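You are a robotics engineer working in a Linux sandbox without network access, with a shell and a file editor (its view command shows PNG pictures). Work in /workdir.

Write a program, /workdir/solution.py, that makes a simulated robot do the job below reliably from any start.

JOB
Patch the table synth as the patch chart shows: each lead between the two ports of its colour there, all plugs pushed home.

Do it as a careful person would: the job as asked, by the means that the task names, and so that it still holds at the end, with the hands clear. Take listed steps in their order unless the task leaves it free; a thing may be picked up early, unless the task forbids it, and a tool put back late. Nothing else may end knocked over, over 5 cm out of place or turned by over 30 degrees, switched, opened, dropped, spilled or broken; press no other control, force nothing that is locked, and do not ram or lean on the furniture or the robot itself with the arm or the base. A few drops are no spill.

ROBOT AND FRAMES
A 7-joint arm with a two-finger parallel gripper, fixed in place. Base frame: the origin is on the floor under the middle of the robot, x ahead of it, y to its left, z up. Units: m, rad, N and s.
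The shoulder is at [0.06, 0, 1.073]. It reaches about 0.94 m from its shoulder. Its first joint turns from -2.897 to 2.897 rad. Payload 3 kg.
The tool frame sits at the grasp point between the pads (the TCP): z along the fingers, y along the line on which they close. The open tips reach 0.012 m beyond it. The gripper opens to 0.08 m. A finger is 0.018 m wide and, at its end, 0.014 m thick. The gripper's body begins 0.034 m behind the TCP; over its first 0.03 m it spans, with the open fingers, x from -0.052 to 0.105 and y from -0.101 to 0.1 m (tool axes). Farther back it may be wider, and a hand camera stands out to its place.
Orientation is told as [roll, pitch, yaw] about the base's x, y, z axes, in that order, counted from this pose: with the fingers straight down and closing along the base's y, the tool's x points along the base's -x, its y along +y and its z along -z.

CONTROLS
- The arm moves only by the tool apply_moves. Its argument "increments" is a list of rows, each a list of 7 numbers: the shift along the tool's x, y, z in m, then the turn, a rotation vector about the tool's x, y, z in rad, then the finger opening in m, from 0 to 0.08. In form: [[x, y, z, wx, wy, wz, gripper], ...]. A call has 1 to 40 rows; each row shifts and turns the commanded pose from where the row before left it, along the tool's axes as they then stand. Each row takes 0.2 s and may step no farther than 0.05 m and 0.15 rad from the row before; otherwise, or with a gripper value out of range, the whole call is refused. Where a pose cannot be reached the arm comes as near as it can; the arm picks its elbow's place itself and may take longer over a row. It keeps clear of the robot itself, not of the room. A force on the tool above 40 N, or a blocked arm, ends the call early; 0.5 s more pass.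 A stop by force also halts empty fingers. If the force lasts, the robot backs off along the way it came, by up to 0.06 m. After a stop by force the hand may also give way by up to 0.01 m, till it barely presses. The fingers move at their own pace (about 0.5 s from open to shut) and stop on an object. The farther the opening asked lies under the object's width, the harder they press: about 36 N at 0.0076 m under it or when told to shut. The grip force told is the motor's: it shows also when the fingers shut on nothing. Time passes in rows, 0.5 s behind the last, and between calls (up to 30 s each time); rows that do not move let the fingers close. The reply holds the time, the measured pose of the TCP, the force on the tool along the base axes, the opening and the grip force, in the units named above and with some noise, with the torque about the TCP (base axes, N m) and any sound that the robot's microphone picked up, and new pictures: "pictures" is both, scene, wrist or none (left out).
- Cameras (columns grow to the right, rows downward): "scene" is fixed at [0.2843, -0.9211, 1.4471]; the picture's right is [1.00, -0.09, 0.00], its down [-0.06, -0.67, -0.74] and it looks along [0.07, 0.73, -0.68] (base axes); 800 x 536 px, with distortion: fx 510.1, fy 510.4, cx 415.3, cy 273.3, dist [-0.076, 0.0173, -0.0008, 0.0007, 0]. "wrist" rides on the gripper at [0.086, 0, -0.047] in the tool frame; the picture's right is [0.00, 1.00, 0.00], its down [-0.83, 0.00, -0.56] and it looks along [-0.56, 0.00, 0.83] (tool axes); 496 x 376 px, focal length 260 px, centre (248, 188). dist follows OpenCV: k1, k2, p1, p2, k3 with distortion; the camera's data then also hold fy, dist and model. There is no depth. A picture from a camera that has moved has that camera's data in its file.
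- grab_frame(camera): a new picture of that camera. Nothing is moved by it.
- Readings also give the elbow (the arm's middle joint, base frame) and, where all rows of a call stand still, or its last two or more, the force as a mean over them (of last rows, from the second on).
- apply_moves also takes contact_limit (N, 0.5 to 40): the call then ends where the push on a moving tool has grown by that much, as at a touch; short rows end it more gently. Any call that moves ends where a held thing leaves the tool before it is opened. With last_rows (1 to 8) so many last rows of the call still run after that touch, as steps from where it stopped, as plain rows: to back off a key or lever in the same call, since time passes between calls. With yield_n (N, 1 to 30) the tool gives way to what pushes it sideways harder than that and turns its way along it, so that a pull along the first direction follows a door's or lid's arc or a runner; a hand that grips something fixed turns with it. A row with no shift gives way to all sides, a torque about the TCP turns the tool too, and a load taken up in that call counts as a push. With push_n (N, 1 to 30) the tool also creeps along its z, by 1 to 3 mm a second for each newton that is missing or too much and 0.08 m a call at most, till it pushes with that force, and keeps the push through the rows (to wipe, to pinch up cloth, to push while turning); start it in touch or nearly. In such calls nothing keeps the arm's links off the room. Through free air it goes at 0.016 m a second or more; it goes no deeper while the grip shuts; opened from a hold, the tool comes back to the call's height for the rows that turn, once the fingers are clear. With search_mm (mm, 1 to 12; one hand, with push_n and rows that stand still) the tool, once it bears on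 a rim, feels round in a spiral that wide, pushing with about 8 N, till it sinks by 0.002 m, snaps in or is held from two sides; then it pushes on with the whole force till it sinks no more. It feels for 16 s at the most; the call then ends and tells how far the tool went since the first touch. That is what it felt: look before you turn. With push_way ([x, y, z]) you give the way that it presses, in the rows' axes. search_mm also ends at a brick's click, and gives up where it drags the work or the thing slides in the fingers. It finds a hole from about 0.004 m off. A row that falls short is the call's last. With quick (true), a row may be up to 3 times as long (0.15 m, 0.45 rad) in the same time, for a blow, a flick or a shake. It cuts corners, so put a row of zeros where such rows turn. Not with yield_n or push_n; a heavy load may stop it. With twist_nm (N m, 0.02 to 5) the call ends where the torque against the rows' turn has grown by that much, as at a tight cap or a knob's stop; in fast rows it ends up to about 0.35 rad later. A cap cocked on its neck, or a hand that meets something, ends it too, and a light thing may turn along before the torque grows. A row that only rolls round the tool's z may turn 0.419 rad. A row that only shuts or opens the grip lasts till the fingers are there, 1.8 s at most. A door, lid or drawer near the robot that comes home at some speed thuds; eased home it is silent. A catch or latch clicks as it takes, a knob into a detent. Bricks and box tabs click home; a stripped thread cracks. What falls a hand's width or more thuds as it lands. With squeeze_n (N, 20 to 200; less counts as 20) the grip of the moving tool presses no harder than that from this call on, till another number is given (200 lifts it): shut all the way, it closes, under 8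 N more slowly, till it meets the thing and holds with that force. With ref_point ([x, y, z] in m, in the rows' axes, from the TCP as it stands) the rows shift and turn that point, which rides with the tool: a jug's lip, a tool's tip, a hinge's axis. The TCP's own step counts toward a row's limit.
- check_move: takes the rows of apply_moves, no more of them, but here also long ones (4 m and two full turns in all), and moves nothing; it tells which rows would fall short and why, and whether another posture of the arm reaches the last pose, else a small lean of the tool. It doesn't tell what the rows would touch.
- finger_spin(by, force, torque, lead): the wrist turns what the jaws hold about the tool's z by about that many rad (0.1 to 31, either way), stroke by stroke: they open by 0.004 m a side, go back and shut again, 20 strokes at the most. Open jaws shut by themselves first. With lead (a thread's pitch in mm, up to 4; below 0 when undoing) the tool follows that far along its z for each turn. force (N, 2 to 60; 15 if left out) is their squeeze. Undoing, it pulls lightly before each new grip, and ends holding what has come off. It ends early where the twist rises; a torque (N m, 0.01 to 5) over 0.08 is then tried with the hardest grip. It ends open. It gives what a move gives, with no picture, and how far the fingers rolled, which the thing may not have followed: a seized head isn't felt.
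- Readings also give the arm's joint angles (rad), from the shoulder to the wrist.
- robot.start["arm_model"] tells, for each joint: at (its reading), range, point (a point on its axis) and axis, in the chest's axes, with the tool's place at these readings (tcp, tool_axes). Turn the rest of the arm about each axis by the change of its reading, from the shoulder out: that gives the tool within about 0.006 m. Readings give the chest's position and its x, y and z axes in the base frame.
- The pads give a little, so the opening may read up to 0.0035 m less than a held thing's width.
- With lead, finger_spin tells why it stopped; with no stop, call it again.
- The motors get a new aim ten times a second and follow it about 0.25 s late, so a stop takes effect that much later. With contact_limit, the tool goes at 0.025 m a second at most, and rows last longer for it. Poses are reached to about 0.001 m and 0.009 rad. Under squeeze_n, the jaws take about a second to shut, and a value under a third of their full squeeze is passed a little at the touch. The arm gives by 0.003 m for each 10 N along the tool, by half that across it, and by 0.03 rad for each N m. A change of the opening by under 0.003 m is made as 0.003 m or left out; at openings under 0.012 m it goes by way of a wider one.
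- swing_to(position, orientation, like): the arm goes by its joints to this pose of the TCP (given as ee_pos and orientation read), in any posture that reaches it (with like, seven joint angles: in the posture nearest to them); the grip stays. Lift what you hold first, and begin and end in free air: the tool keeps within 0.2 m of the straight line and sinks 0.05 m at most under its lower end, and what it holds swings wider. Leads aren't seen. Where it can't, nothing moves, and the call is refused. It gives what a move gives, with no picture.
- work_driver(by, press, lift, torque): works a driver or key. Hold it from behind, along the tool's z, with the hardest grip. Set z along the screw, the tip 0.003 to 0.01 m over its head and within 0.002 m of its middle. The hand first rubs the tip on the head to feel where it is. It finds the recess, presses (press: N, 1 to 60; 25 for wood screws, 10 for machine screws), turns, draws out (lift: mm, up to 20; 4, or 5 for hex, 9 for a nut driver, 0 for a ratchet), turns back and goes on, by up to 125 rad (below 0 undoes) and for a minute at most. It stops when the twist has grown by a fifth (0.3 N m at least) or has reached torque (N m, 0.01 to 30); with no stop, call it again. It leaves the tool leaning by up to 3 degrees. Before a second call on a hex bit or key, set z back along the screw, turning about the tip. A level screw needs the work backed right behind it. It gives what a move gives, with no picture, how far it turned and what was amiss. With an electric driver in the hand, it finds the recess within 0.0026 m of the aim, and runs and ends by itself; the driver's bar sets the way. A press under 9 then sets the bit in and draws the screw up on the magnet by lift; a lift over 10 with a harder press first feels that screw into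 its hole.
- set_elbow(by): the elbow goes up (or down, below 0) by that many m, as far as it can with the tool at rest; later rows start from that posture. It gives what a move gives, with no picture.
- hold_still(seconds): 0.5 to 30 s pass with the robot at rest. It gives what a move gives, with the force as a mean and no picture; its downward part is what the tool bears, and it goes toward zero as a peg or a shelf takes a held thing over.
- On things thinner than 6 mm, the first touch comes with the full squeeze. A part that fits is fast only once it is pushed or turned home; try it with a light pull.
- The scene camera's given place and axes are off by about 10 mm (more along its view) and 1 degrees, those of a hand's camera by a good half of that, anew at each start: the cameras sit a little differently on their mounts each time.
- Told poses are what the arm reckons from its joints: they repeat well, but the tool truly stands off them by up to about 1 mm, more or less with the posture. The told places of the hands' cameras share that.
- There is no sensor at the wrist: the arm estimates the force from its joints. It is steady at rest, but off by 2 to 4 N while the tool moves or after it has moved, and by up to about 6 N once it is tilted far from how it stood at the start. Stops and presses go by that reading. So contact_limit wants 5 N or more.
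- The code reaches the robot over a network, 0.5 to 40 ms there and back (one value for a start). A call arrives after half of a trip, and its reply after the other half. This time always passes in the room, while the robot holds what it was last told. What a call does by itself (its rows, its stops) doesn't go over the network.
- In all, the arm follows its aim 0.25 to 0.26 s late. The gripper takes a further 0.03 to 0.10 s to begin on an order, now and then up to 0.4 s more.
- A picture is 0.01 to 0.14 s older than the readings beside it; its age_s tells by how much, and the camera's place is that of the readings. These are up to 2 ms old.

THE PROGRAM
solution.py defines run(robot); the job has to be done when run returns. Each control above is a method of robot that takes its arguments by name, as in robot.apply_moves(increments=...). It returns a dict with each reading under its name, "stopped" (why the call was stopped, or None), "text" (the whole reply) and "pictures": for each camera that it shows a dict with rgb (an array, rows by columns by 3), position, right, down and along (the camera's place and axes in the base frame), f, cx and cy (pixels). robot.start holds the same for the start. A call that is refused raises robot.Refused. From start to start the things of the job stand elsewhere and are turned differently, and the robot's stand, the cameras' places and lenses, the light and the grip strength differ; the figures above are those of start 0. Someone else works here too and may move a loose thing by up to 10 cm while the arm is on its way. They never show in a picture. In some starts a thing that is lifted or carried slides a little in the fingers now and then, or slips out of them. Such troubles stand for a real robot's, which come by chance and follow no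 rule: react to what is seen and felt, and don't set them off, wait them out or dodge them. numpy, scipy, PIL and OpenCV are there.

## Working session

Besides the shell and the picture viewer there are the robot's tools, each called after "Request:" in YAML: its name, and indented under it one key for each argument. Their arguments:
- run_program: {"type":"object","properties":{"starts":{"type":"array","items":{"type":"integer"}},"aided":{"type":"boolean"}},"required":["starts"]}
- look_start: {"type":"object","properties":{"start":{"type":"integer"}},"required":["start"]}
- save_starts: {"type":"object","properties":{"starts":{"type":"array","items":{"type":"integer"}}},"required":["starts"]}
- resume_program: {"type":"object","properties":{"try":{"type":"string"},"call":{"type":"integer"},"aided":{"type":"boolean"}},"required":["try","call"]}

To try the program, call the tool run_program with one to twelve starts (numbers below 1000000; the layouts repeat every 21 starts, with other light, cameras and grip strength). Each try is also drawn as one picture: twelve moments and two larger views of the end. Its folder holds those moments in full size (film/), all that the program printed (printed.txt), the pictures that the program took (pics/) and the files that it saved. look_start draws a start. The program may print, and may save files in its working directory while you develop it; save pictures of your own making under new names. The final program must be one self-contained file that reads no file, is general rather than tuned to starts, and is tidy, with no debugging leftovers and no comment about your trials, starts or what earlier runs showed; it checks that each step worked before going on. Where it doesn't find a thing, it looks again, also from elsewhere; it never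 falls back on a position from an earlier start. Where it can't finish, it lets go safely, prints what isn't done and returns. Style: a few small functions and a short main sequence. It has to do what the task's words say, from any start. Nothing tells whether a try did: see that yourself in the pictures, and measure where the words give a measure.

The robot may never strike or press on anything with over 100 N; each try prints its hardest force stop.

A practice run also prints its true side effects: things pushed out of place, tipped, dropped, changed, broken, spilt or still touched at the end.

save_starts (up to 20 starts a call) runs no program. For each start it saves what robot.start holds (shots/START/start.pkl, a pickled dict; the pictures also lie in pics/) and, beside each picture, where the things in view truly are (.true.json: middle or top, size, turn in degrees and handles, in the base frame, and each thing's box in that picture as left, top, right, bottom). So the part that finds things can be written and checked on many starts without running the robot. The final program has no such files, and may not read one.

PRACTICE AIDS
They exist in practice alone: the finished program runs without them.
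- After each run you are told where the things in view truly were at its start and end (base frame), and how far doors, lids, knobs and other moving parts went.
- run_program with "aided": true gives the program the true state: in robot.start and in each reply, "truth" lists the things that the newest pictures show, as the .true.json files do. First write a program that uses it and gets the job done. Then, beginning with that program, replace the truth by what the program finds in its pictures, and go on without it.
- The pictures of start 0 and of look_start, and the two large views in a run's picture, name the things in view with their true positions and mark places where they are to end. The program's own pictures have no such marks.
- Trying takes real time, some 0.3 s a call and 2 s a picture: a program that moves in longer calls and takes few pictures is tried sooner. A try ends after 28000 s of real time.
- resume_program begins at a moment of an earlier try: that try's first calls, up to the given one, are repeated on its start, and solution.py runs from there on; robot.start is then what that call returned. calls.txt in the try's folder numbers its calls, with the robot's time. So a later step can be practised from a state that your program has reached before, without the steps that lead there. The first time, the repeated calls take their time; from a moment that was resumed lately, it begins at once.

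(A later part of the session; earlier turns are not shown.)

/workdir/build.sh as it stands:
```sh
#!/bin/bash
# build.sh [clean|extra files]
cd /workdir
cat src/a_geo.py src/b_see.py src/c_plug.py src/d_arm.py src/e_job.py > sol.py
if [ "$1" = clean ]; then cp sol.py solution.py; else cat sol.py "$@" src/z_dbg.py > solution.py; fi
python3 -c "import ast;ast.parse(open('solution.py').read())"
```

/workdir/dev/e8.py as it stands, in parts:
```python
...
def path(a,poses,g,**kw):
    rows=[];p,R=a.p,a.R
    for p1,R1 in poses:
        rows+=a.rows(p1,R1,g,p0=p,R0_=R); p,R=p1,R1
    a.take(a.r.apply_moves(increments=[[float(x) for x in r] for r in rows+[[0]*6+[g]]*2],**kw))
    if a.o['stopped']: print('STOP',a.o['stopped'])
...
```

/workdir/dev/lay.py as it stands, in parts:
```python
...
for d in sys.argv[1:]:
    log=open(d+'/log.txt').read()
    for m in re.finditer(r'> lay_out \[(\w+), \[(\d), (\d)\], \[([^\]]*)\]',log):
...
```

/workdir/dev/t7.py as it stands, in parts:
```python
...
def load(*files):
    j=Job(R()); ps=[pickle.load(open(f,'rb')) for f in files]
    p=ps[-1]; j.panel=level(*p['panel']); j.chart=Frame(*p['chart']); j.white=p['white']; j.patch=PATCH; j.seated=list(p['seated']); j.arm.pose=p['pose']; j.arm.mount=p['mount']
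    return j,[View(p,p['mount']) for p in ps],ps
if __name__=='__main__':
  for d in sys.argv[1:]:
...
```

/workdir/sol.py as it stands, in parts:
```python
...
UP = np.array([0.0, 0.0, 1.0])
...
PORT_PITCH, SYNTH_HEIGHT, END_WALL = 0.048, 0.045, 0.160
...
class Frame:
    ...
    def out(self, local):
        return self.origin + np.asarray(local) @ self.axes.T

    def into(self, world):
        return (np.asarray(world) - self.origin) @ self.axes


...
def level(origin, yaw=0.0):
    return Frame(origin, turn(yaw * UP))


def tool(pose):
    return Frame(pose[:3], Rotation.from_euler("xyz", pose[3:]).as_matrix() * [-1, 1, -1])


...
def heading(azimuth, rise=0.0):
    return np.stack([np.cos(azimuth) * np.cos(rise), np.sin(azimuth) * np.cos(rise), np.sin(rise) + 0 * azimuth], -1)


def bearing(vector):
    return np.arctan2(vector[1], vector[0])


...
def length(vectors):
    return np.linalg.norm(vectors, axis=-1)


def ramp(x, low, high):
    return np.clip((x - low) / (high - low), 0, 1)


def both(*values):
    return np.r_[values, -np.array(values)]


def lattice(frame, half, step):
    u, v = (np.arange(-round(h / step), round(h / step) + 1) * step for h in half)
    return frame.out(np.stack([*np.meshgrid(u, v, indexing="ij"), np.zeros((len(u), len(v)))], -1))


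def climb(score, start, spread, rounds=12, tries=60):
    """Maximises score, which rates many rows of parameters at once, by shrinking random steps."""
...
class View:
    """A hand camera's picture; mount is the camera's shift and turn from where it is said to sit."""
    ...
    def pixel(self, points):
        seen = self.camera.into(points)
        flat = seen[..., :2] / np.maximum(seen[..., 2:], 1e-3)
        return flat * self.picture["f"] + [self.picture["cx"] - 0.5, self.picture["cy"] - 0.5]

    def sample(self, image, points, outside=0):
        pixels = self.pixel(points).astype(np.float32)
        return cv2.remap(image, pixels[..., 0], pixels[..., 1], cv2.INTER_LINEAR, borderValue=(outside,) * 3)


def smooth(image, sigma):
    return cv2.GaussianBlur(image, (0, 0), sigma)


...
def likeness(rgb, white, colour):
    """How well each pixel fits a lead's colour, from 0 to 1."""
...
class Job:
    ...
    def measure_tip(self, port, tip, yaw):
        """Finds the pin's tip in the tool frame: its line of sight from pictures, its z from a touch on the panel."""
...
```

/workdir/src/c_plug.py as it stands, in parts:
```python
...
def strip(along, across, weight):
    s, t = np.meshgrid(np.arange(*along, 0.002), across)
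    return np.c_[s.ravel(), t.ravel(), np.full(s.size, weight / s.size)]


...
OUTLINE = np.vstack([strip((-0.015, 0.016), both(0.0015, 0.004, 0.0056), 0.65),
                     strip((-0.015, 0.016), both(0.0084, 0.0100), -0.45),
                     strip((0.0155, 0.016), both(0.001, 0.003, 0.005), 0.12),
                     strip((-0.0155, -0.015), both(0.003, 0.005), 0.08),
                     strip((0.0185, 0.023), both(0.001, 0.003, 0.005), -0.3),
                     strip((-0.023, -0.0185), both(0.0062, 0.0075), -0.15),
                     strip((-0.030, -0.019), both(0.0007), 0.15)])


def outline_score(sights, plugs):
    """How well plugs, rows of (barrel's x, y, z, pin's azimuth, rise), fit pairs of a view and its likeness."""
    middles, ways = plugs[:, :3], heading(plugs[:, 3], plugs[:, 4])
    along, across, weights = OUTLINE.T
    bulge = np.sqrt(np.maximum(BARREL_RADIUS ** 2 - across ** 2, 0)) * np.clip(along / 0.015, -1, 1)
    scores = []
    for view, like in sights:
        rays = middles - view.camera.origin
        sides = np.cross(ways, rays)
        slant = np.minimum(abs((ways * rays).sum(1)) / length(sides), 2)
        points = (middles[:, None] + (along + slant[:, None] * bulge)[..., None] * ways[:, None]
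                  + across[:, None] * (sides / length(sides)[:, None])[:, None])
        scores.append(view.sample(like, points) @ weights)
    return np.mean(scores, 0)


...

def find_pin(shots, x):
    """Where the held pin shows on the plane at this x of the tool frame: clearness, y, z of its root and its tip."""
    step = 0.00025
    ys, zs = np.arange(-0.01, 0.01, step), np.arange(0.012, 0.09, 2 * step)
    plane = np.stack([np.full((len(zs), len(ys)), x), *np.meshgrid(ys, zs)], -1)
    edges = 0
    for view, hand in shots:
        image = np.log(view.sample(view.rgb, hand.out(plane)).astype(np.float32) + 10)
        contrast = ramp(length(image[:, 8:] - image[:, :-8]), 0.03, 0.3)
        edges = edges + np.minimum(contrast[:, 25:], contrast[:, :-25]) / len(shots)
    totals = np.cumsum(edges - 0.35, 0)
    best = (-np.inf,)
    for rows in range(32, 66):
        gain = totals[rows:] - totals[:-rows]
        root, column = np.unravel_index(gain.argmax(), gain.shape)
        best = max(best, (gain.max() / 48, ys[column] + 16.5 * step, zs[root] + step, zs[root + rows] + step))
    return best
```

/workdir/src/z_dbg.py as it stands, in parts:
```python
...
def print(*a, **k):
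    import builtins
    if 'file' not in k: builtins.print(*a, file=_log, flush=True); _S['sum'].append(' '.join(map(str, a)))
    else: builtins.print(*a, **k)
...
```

```bash
cd /workdir && python3 - <<'E'
import cv2, json, glob, numpy as np
ims=[]
for s in range(21):
    f=glob.glob(f'shots/{s}/pics/*scene.png')[0]; im=cv2.imread(f)
    t=json.load(open(f.replace('.png','.true.json')))
    t=t if isinstance(t,list) else t.get('things',t)
    b=np.array([x['box'] for x in t if 'lead' in x['name']])
    x0,y0,x1,y1=b[:,0].min()-5,b[:,1].min()-5,b[:,2].max()+5,b[:,3].max()+5
    c=im[max(int(y0),0):int(y1),max(int(x0),0):int(x1)]
    k=min(256/c.shape[1],330/c.shape[0]); c=cv2.resize(c,None,fx=k,fy=k,interpolation=cv2.INTER_CUBIC)
    c=cv2.copyMakeBorder(c,0,330-c.shape[0],0,256-c.shape[1],0); cv2.putText(c,str(s),(4,18),0,0.6,(255,0,255),2); ims.append(c)
cv2.imwrite('v/a.png',np.vstack([np.hstack(ims[i:i+7]) for i in range(0,21,7)]))
E
```

```text
(no output)
```

View /workdir/v/a.png

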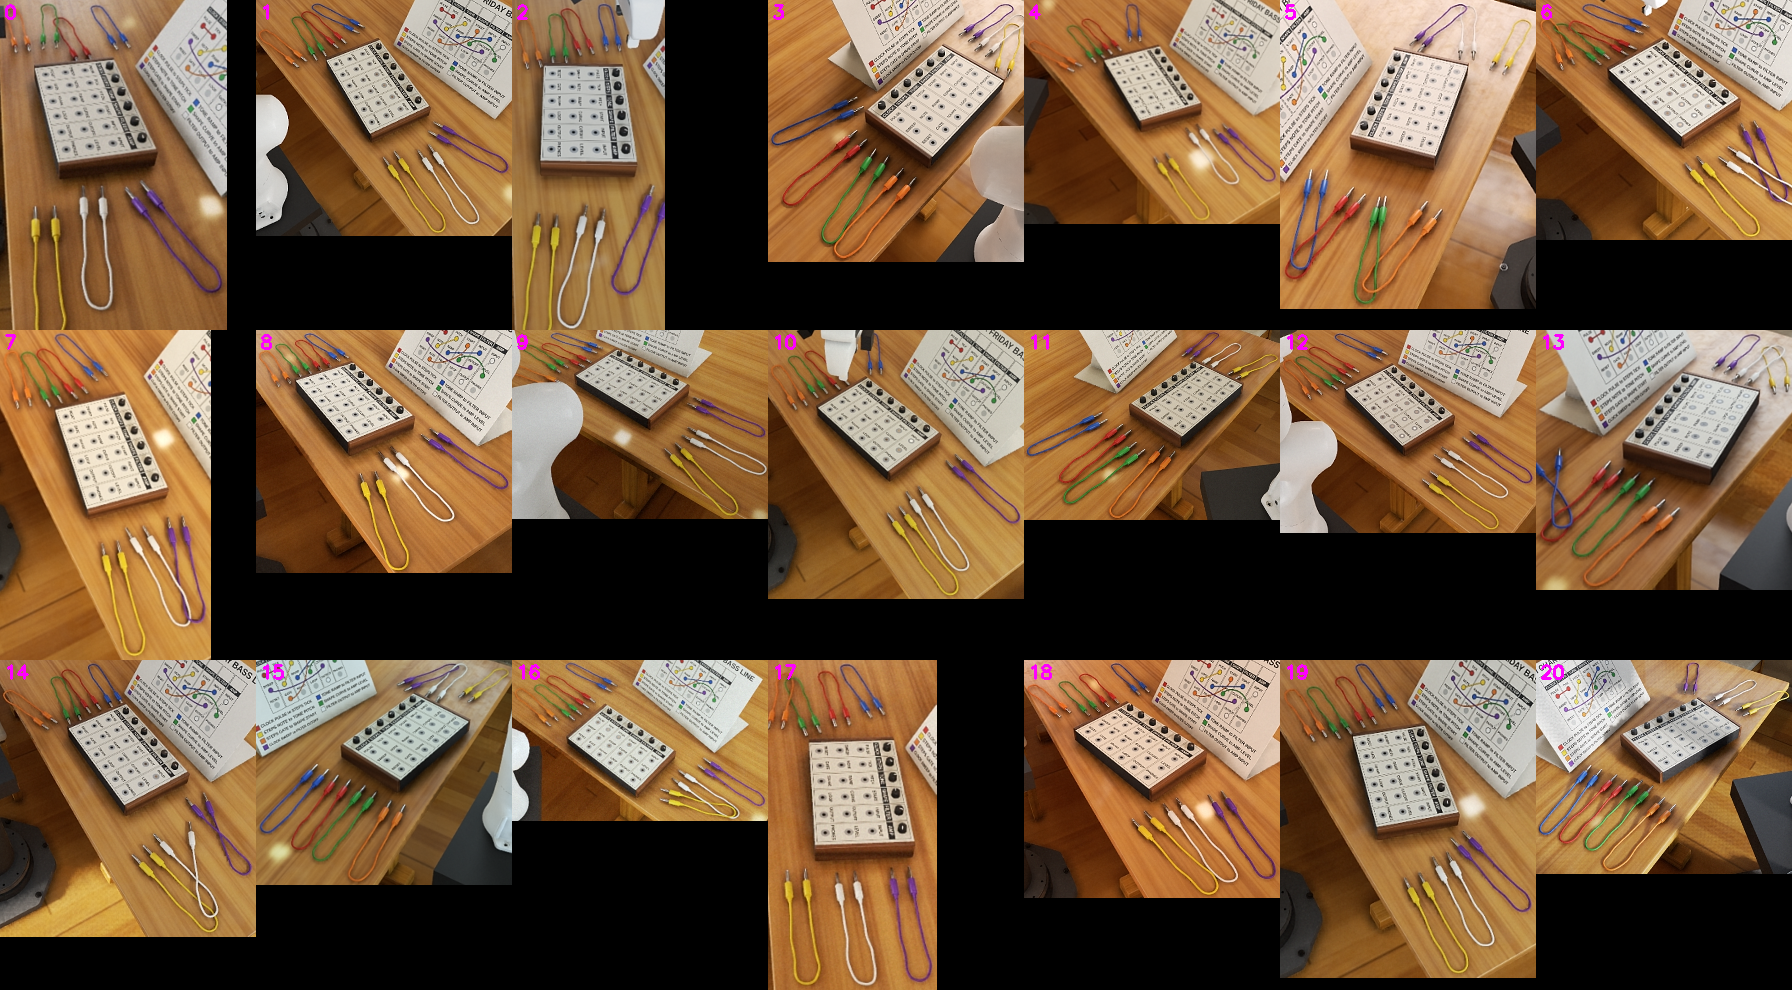

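```bash
cd /workdir && cp -r src src_v2 && cat > dev/t8.py <<'E'
import sys, glob, pickle, re, time
sys.path.insert(0,'.')
from sol import *
np.set_printoptions(precision=4, suppress=True, linewidth=200)
def find_held(shots, pivot):
    eye = shots[0][1].into(shots[0][0].camera.origin)
    ys, along = np.arange(-44, 45) * 0.00025, np.arange(0, 0.08, 0.0005)
    fits = []
    for tilt in np.arange(-0.7, 1.6, 0.04):
        way = np.array([np.sin(tilt), 0, np.cos(tilt)])
        plane = pivot + along[:, None, None] * way + ys[:, None] * [0, 1, 0]
        pin = barrel = 0
        for view, hand in shots:
            image = np.log(view.sample(view.rgb, hand.out(plane)).astype(np.float32) + 10)
            edge = np.pad(ramp(length(image[:, 4:] - image[:, :-4]), 0.02, 0.2), ((0, 0), (2, 2)))
            pin, barrel = (total + np.minimum(edge[:, 36 - half:53 - half], edge[:, 36 + half:53 + half]) / len(shots) for total, half in ((pin, 12), (barrel, 28)))
        pin, barrel = np.cumsum(pin, 0), np.cumsum(barrel, 0)
        for root in range(30, 76):
            ray = plane[root, 44] - eye
            hidden = int(np.clip(12.6 * (ray @ way) / length(np.cross(ray, way)), 0, 40))
            mean = lambda total, a, b: (total[root + b] - total[root + a]) / (b - a)
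            score = mean(pin, hidden, 59) - 0.6 * mean(pin, 61, 73) + 0.5 * mean(barrel, -20, 0) - 0.4 * mean(barrel, hidden // 2 + 2, hidden // 2 + 14) - 0.3 * mean(pin, hidden - 12, hidden - 2)
            fits.append((score.max(), tilt, plane[root + 60, 36 + score.argmax()]))
    return max(fits, key=lambda fit: fit[0])
if __name__=='__main__':
  for run in sys.argv[1:]:
    fs=sorted(glob.glob(run+'/*measure_tip.pkl')); log=open(run+'/log.txt').read()
    for a,b in zip(fs,fs[1:]):
        na,nb=(int(f.split('/')[-1][:3]) for f in (a,b))
        if nb!=na+1: continue
        ds=[pickle.load(open(f,'rb')) for f in (a,b)]
        pre=log[:log.index('pic %03d_measure_tip'%na)]; m=re.findall(r'> measure_tip \[\[.*?\], \[(.*?)\]',pre)[-1]; tip=np.array([float(x) for x in m.split()])
        post=log[log.index('pic %03d_measure_tip'%nb):]; m=re.search(r'< measure_tip \[(.*?)\]|! measure_tip',post)[1]
        shots=[(View(d,d['mount']),tool(d['pose'])) for d in ds]
        t0=time.time(); sc,tilt,t=find_held(shots,np.array([tip[0],0,0.008]))
        tr=''
        for x in ds[1]['truth'] or []:
            if 'plug' in x['name'] and length(np.array(x['centre'])-ds[1]['pose'][:3])<0.035: tr=f"{tool(ds[1]['pose']).into(x['centre'])} {x.get('tilt')}"
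        reach=float(m.split()[2]) if m else t[2]
        eye=shots[1][1].into(shots[1][0].camera.origin); ray=t-[0,0,0.0016]-eye; f=eye+ray*(reach-eye[2])/ray[2]
        print(run[-8:],na,ds[0]['colour'][:3],f'{sc:.2f} {np.degrees(tilt):4.0f}',t,f'x {f[0]:.4f}','| old',m,'|',tr)
E
python3 dev/t8.py runs/022_start*
```

```text
2_start0 15 whi 1.20    1 [-0.0046  0.      0.063 ] x -0.0057 | old -0.0051 -0.0004  0.0625 | 
2_start0 21 whi 1.39   -1 [-0.0068  0.      0.0645] x -0.0077 | old -0.0069  0.0004  0.0638 | 
2_start0 37 pur 1.27    1 [-0.0046 -0.0003  0.065 ] x -0.0063 | old -0.0058  0.0001  0.0652 | [-0.004  -0.0004  0.028 ] 1
2_start0 43 pur 1.27    1 [-0.0046 -0.0005  0.0615] x -0.0074 | old -0.0058  0.0004  0.0627 | [-0.0039 -0.0005  0.025 ] 0
2_start0 49 blu 1.16   -1 [-0.0068 -0.0005  0.065 ] x -0.0079 | old -0.0047 -0.0007  0.0645 | [-0.0036 -0.0006  0.027 ] 2
2_start0 55 blu 1.11    1 [-0.0045 -0.0003  0.066 ] x -0.0084 | old -0.007  -0.0001  0.0685 | [-0.0057 -0.0007  0.031 ] 4
2_start0 61 red 1.30    3 [-0.0024  0.0003  0.0629] x -0.0048 | old -0.0046  0.0003  0.0639 | [-0.0041 -0.0001  0.0257] 1
2_start0 67 red 1.13    3 [-0.0024  0.0003  0.0634] x -0.0054 | old -0.0047  0.0001  0.065  | [-0.0063  0.0001  0.0272] 1
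2_start0 73 ora 1.33    1 [-0.0046  0.0005  0.064 ] x -0.0063 | old -0.0058  0.0004  0.0642 | [-0.0044 -0.0002  0.0266] 1
2_start0 79 ora 1.11   -1 [0.0047 0.     0.059 ] x 0.0013 | old 0.0026 0.0002 0.0611 | [ 0.0054 -0.0002  0.0231] 2
2_start0 85 gre 0.92    1 [-0.0046 -0.0003  0.0635] x -0.0066 | old 0.0052 0.0013 0.064  | 
2_start0 91 gre 1.02   10 [ 0.0036 -0.0003  0.0592] x -0.0013 | old -0.0019 -0.0002  0.063  | 
2_start0 101 yel 0.98   -1 [-0.0067  0.      0.0605] x -0.0065 | old 0.0025 0.0001 0.0586 | [0.0181 0.0001 0.008 ] 87
2_start0 107 yel 1.06    1 [-0.0045  0.0005  0.066 ] x -0.0068 | old -0.0054  0.0004  0.0668 | [-0.0052  0.0002  0.0294] 1
2_start0 113 yel 1.28    1 [0.0066 0.     0.0545] x 0.0016 | old 0.0023 0.0002 0.0583 | [ 0.0033 -0.0004  0.0207] 1
_start14 15 whi 1.02    3 [-0.0023  0.      0.0649] x -0.0033 | old -0.0028 -0.0001  0.0647 | 
_start14 21 whi 1.08    1 [-0.0046 -0.0003  0.0615] x -0.0053 | old -0.0058  0.0001  0.0608 | 
_start14 27 pur 1.04   -8 [-0.0146  0.0003  0.0709] x -0.0127 | old -0.0045 -0.0004  0.067  | [-0.0042  0.0001  0.0295] 3
_start14 33 pur 0.89  -10 [-0.0166 -0.0008  0.068 ] x -0.0151 | old -0.0061 -0.0011  0.0646 | [-0.0059 -0.001   0.0277] 3
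_start14 39 gre 0.72   13 [ 0.0041 -0.0008  0.0519] x -0.0065 | old -0.0068 -0.0004  0.064  | 
_start14 45 gre 1.02    1 [-0.0046  0.      0.0635] x -0.0067 | old -0.0057 -0.0001  0.0646 | 
_start14 51 red 1.19    3 [-0.0024  0.      0.0629] x -0.0033 | old -0.0015  0.0003  0.0625 | [-0.0039  0.0006  0.026 ] 4
_start14 57 red 1.20    6 [-0.0005  0.      0.0597] x -0.0034 | old -0.0022 -0.0004  0.062  | [-0.0047 -0.0001  0.0253] 2
_start14 63 ora 0.78   -1 [-0.0066 -0.0005  0.053 ] x -0.0215 | old -0.0067  0.0027  0.0685 | [-0.0078  0.0014  0.032 ] 4
_start14 69 ora 1.16    1 [-0.0046  0.0003  0.064 ] x -0.0050 | old -0.0033  0.0004  0.063  | [-0.0038  0.0005  0.0266] 1
_start14 75 blu 1.10    1 [-0.0045 -0.0003  0.066 ] x -0.0062 | old -0.006   0.0001  0.0666 | [-0.0037  0.0003  0.0295] 1
_start14 81 blu 0.78    6 [-0.0008  0.      0.0568] x -0.0079 | old -0.0065 -0.0004  0.0642 | [-0.0052 -0.0002  0.0275] 3
_start14 87 yel 1.18    3 [-0.0025 -0.0005  0.0619] x -0.0038 | old -0.0033 -0.0001  0.062  | [-0.0034 -0.0007  0.0249] 1
_start14 93 yel 0.89   -8 [-0.0123  0.0003  0.0545] x -0.0137 | old None | [-0.008  -0.001   0.0229] 14
_start14 99 yel 0.86   -6 [-0.0102  0.      0.0528] x -0.0116 | old None | [-0.0141 -0.0006  0.0305] 25
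2_start5 15 whi 1.21    1 [-0.0046 -0.0008  0.0635] x -0.0071 | old -0.0066 -0.0007  0.0647 | 
2_start5 21 whi 0.89    1 [-0.0045 -0.001   0.0665] x -0.0063 | old -0.0055 -0.0009  0.0669 | 
2_start5 27 pur 1.30    1 [-0.0046 -0.001   0.0655] x -0.0071 | old -0.0064 -0.0009  0.0669 | [-0.0045 -0.0009  0.0278] 1
2_start5 33 pur 1.36    6 [-0.0002 -0.001   0.0627] x -0.0039 | old -0.0027 -0.001   0.0655 | [-0.0031 -0.      0.0259] 6
2_start5 39 blu 0.93  -19 [-0.0277 -0.0008  0.0702] x -0.0254 | old -0.0095 -0.001   0.0664 | [-0.0066 -0.      0.027 ] 1
2_start5 45 blu 0.79  -10 [-0.0178 -0.001   0.0744] x -0.0158 | old -0.0087 -0.0015  0.0706 | [-0.0055 -0.0005  0.0314] 4
2_start5 67 ora 0.92    3 [-0.0023 -0.0013  0.0644] x -0.0054 | old -0.0055 -0.0011  0.0664 | [-0.0044  0.      0.0269] 3
2_start5 73 ora 1.23    1 [-0.0046 -0.001   0.0655] x -0.0080 | old -0.0068 -0.0012  0.0679 | [-0.0048 -0.0009  0.0287] 2
2_start5 79 yel 0.88   -3 [-0.0093 -0.0008  0.0674] x -0.0083 | old -0.0066 -0.0017  0.0647 | [-0.0031 -0.0007  0.0254] 4
2_start5 85 yel 0.88    6 [-0.0002 -0.0013  0.0627] x -0.0004 | old -0.0025 -0.0012  0.0614 | [ 0.0011 -0.0008  0.0222] 4
2_start9 15 pur 0.93    3 [-0.0026  0.0003  0.0604] x -0.0076 | old -0.0084  0.0004  0.0648 | [-0.0067 -0.0005  0.0298] 2
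2_start9 21 pur 1.15    1 [-0.0046  0.001   0.063 ] x -0.0088 | old -0.0076  0.0007  0.0664 | [-0.0073 -0.0002  0.0308] 2
2_start9 27 whi 0.84   -1 [-0.0068  0.      0.0635] x -0.0086 | old -0.0082 -0.0001  0.064  | 
2_start9 33 whi 0.92    1 [-0.0046  0.0008  0.0645] x -0.0074 | old -0.0071  0.0009  0.0663 | 
2_start9 39 blu 1.06   -1 [-0.0069  0.0008  0.0675] x -0.0091 | old -0.0061  0.0009  0.0686 | [-0.006  -0.0002  0.033 ] 3
2_start9 45 blu 1.04  -10 [-0.0158  0.0005  0.0636] x -0.0173 | old None | [-0.0113 -0.0005  0.0307] 10
2_start9 51 blu 1.23  -10 [-0.0157  0.0005  0.0631] x -0.0184 | old -0.0171  0.0004  0.0643 | [-0.0097  0.0001  0.0293] 11
2_start9 57 gre 1.15    3 [-0.0024  0.      0.0634] x -0.0047 | old -0.0038  0.0001  0.0647 | 
2_start9 63 gre 1.01    3 [-0.0024  0.0005  0.0629] x -0.0060 | old -0.0079  0.0004  0.0657 | 
2_start9 69 red 1.37    3 [-0.0024  0.0008  0.0629] x -0.0058 | old -0.0055  0.0009  0.0654 | [-0.0063  0.0002  0.0301] 3
2_start9 75 red 1.10  -15 [-0.0228  0.0013  0.0723] x -0.0191 | old -0.0026  0.0008  0.0667 | [-0.0058  0.0007  0.0307] 2
2_start9 81 ora 1.28    1 [-0.0046  0.001   0.064 ] x -0.0083 | old -0.0063  0.0014  0.0668 | [-0.007   0.0002  0.0307] 3
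2_start9 87 ora 1.11    1 [0.0068 0.0003 0.064 ] x 0.0054 | old  0.0066 -0.0058  0.0644 | [ 0.0076 -0.0004  0.0289] 2
2_start9 93 ora 1.27    6 [-0.0004  0.0008  0.0612] x -0.0059 | old -0.0064  0.0012  0.0664 | [-0.0072  0.0005  0.0308] 2
2_start9 99 yel 1.20   -1 [-0.0068  0.0008  0.064 ] x -0.0081 | old -0.0068  0.0007  0.0639 | [-0.0044  0.0004  0.0279] 0
2_start9 105 yel 0.84    1 [0.0067 0.0003 0.0605] x 0.0044 | old 0.005  0.0001 0.062  | [ 0.0068 -0.0004  0.0263] 2
```

```bash
cd /workdir && ls runs/022_start9/film runs/022_start9/pics | tail -8; ls runs/022_start9/film; python3 - <<'E'
import cv2,glob,pickle,numpy as np
a=pickle.load(open('runs/022_start9/107_end.pkl','rb'))['rgb'][170:240,215:325,::-1]
f=sorted(glob.glob('runs/022_start9/film/*'))
print(f)
ims=[cv2.resize(a,None,fx=6,fy=6,interpolation=cv2.INTER_LANCZOS4)]
b=cv2.imread([x for x in f if 'png' in x or 'jpg' in x][-1]); print(b.shape)
cv2.imwrite('v/b.png',b); cv2.imwrite('v/a.png',ims[0])
E
```

```text
718_wrist.json
718_wrist.png
734_wrist.json
734_wrist.png
740_wrist.json
740_wrist.png
756_wrist.json
756_wrist.png
00_0s.png
01_52s.png
02_89s.png
03_135s.png
04_188s.png
05_269s.png
06_386s.png
07_538s.png
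08_743s.png
09_868s.png
10_1015s.png
11_1186s.png
['runs/022_start9/film/00_0s.png', 'runs/022_start9/film/01_52s.png', 'runs/022_start9/film/02_89s.png', 'runs/022_start9/film/03_135s.png', 'runs/022_start9/film/04_188s.png', 'runs/022_start9/film/05_269s.png', 'runs/022_start9/film/06_386s.png', 'runs/022_start9/film/07_538s.png', 'runs/022_start9/film/08_743s.png', 'runs/022_start9/film/09_868s.png', 'runs/022_start9/film/10_1015s.png', 'runs/022_start9/film/11_1186s.png']
(400, 640, 3)
```

View /workdir/v/a.png

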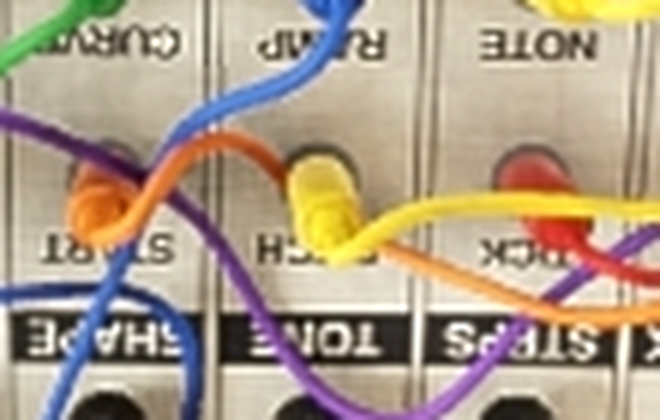

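```bash
cd /workdir && python3 - <<'E'
import re
def sub(path, old, new, count=1):
    s=open(path).read(); assert old in s, (path, old[:60]); open(path,'w').write(s.replace(old,new,count))
# ---- vision
p='src/c_plug.py'
sub(p,'''                     strip((-0.030, -0.019), both(0.0007), 0.15)])
''','''                     strip((-0.030, -0.019), both(0.0007), 0.15)])
CORD = np.vstack([strip((-0.011, 0.012), both(0.0007), 1), strip((-0.011, 0.012), both(0.004, 0.006), -1)])
''')
sub(p,'def outline_score(sights, plugs):','def outline_score(sights, plugs, outline=OUTLINE):')
sub(p,'along, across, weights = OUTLINE.T','along, across, weights = outline.T')
s=open(p).read(); i=s.index('def find_pin')
s=s[:i]+'''def find_cord(sights, middle, table):
    """Short stretches of a cord that three views show round a place, as rows like a plug's."""
    floor = lattice(level([*middle[:2], table]), (0.18, 0.18), 0.003).reshape(-1, 3)
    points = floor + np.arange(0.002, 0.14, 0.003)[:, None, None] * UP
    shown = np.min([view.sample(smooth(like, 1) - smooth(like, 6), points) for view, like in sights], 0)
    points = left = points[shown > 0.15][np.argsort(-shown[shown > 0.15])]
    fits = []
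    while len(left) and len(fits) < 80:
        near, left = points[length(points - left[0]) < 0.012], left[length(left - left[0]) > 0.012]
        way = np.linalg.svd(near - near.mean(0), full_matrices=False)[2][0]
        guess = [*near.mean(0), bearing(way), np.arctan2(way[2], length(way[:2]))]
        fits.append(climb(lambda x: outline_score(sights, x, CORD), guess, [0.0015] * 3 + [0.25] * 2, 8, 30))
    return [piece for score, piece in fits if min(outline_score([sight], piece[None], CORD) for sight in sights) > 0.4]


def find_pin(shots, x):
    """Where the held pin shows on the plane at this x of the tool frame: its clearness and its tip's y and z."""
    step = 0.00025
    ys, zs = np.arange(-27, 28) * step, np.arange(0.012, 0.13, 2 * step)
    plane = np.stack([np.full((len(zs), len(ys)), x), *np.meshgrid(ys, zs)], -1)
    edges = 0
    for view, hand in shots:
        image = np.log(view.sample(view.rgb, hand.out(plane)).astype(np.float32) + 10)
        contrast = ramp(length(image[:, 8:] - image[:, :-8]), 0.03, 0.3)
        edges = edges + np.minimum(contrast[:, 25:], contrast[:, :-25]) / len(shots)
    totals = np.cumsum(edges - 0.35, 0)
    gains = (totals - np.minimum.accumulate(totals)) * (zs > 0.04)[:, None]
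    row, column = np.unravel_index(gains.argmax(), gains.shape)
    return gains.max() / 48, ys[column] + 16.5 * step, zs[row] + step


'''
open(p,'w').write(s)
E
./build.sh; cat dev/t7.py | head -30; cat > dev/t9.py <<'E'
import sys, glob, pickle, time
sys.path.insert(0,'.')
from sol import *
np.set_printoptions(precision=4, suppress=True, linewidth=200)
ims=[]
for run,ns,mid in [('022_start5',(47,48,50),(0.15,0.54)),('022_start5',(55,56,58),(0.07,0.57)),('022_start0',(93,94,95),(0.46,-0.40)),('022_start14',(95,96,97),(0.48,-0.39)),('022_start14',(17,18,19),None),('022_start9',(83,84,85),None)]:
    ds=[pickle.load(open(glob.glob(f'runs/{run}/{n:03d}*.pkl')[0],'rb')) for n in ns]
    vs=[View(d,d['mount']) for d in ds]; c=ds[0]['colour']; table=ds[0]['panel'][0][2]-SYNTH_HEIGHT
    sights=[(v,likeness(v.rgb,ds[0]['white'],c)) for v in vs]
    t=time.process_time(); ps=find_cord(sights,np.array(mid or ds[2]['pose'][:2]),table); print(run,c,len(ps),time.process_time()-t, np.round([1000*(p[2]-table) for p in ps]))
    im=cv2.resize(vs[0].rgb[:,:,::-1],None,fx=1.2,fy=1.2)
    for p in ps:
        a,b=(vs[0].pixel(p[:3]+k*0.005*heading(p[3],p[4]))*1.2 for k in (-1,1)); cv2.line(im,tuple(a.astype(int)),tuple(b.astype(int)),(255,255,0),1)
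    ims.append(im)
cv2.imwrite('v/a.png',np.vstack([np.hstack(ims[:3]),np.hstack(ims[3:])]))
E
python3 dev/t9.py
```

```text
import sys,glob,pickle,time; sys.path.insert(0,'/workdir')
from sol import *
np.set_printoptions(precision=3,suppress=True,linewidth=200)
class R:
    start=pickle.load(open('shots/0/start.pkl','rb'))
    def check_move(s,**k): return {}
PATCH={'red':[(0,0),(1,0)],'yellow':[(1,1),(2,0)],'orange':[(1,2),(3,0)],'purple':[(0,1),(4,1)],'blue':[(2,1),(4,0)],'green':[(3,1),(5,1)],'white':[(4,2),(5,0)]}
def load(*files):
    j=Job(R()); ps=[pickle.load(open(f,'rb')) for f in files]
    p=ps[-1]; j.panel=level(*p['panel']); j.chart=Frame(*p['chart']); j.white=p['white']; j.patch=PATCH; j.seated=list(p['seated']); j.arm.pose=p['pose']; j.arm.mount=p['mount']
    return j,[View(p,p['mount']) for p in ps],ps
if __name__=='__main__':
  for d in sys.argv[1:]:
    j,V,ps=load(*sorted(glob.glob(d+'/*find_leads.pkl'))[:4]); it=iter([V[:2],V[2:]])
    j.survey=lambda *a: next(it)
    t=time.time(); j.find_leads(j.patch); print(d,round(time.time()-t,1),{c:len(v) for c,v in j.loose.items()})
    j.lanes = j.panel.into([plug[:3] for plugs in j.loose.values() for plug in plugs])
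    left=list(PATCH)
    while left:
        t=time.time(); c=j.next_lead(left); t=time.time()-t; sd=j.side_of(j.loose[c][0]); r=j.landing(c,PATCH[c],sd)
        print(' ',c,round(r[0],3),r[1],j.panel.into(r[2])[:2],round(t,1),end=';'); left.remove(c); j.loose[c]=[]
    print()
022_start5 red 46 0.44902957499999996 [ 3. 11.  6.  9.  6. 10.  9.  4.  2. 10. 16. 12. 20. 39. 22. 12.  7. 31. 20. 10. 45. 34.  4.  7. 20. 53. 35. 11. 41. 29. 10. 15.  6. 14. 19. 11. 12. 32. 44.  9.  8. 28. 18. 28. 10.  9.]
022_start5 green 24 0.24401095500000003 [ 7.  6.  7.  8.  6.  5.  7.  4.  7.  3.  7. 11. 11. 10.  7.  7. 21.  5.  9. 10. 10.  5. 10.  8.]
022_start0 green 20 0.21165440899999988 [ 40.  31.  17.  60.  49.  69.  10.  97.  81. 100.  84.  22. 104.  12.  93.   9.   8.  34.   9.   9.]
022_start14 yellow 20 0.23817017699999998 [67. 59. 72. 57. 56. 55. 63. 65. 72. 53. 54. 76. 64. 54. 41. 63. 60. 57. 54. 69.]
022_start14 white 45 0.3766556649999999 [ 8. 10.  6. 15.  8. 11. 43. 16. 30. 23. 19.  8. 35. 27.  8. 45. 15. 45. 37. 23. 19. 13. 19. 15. 12. 22.  7. 27. 20. 32. 13.  9.  8.  8. 55. 15. 51. 14. 16. 12. 13.  8. 13. 47. 18.]
022_start9 orange 7 0.16251709700000028 [ 8.  7.  8.  7. 21. 11.  7.]
```

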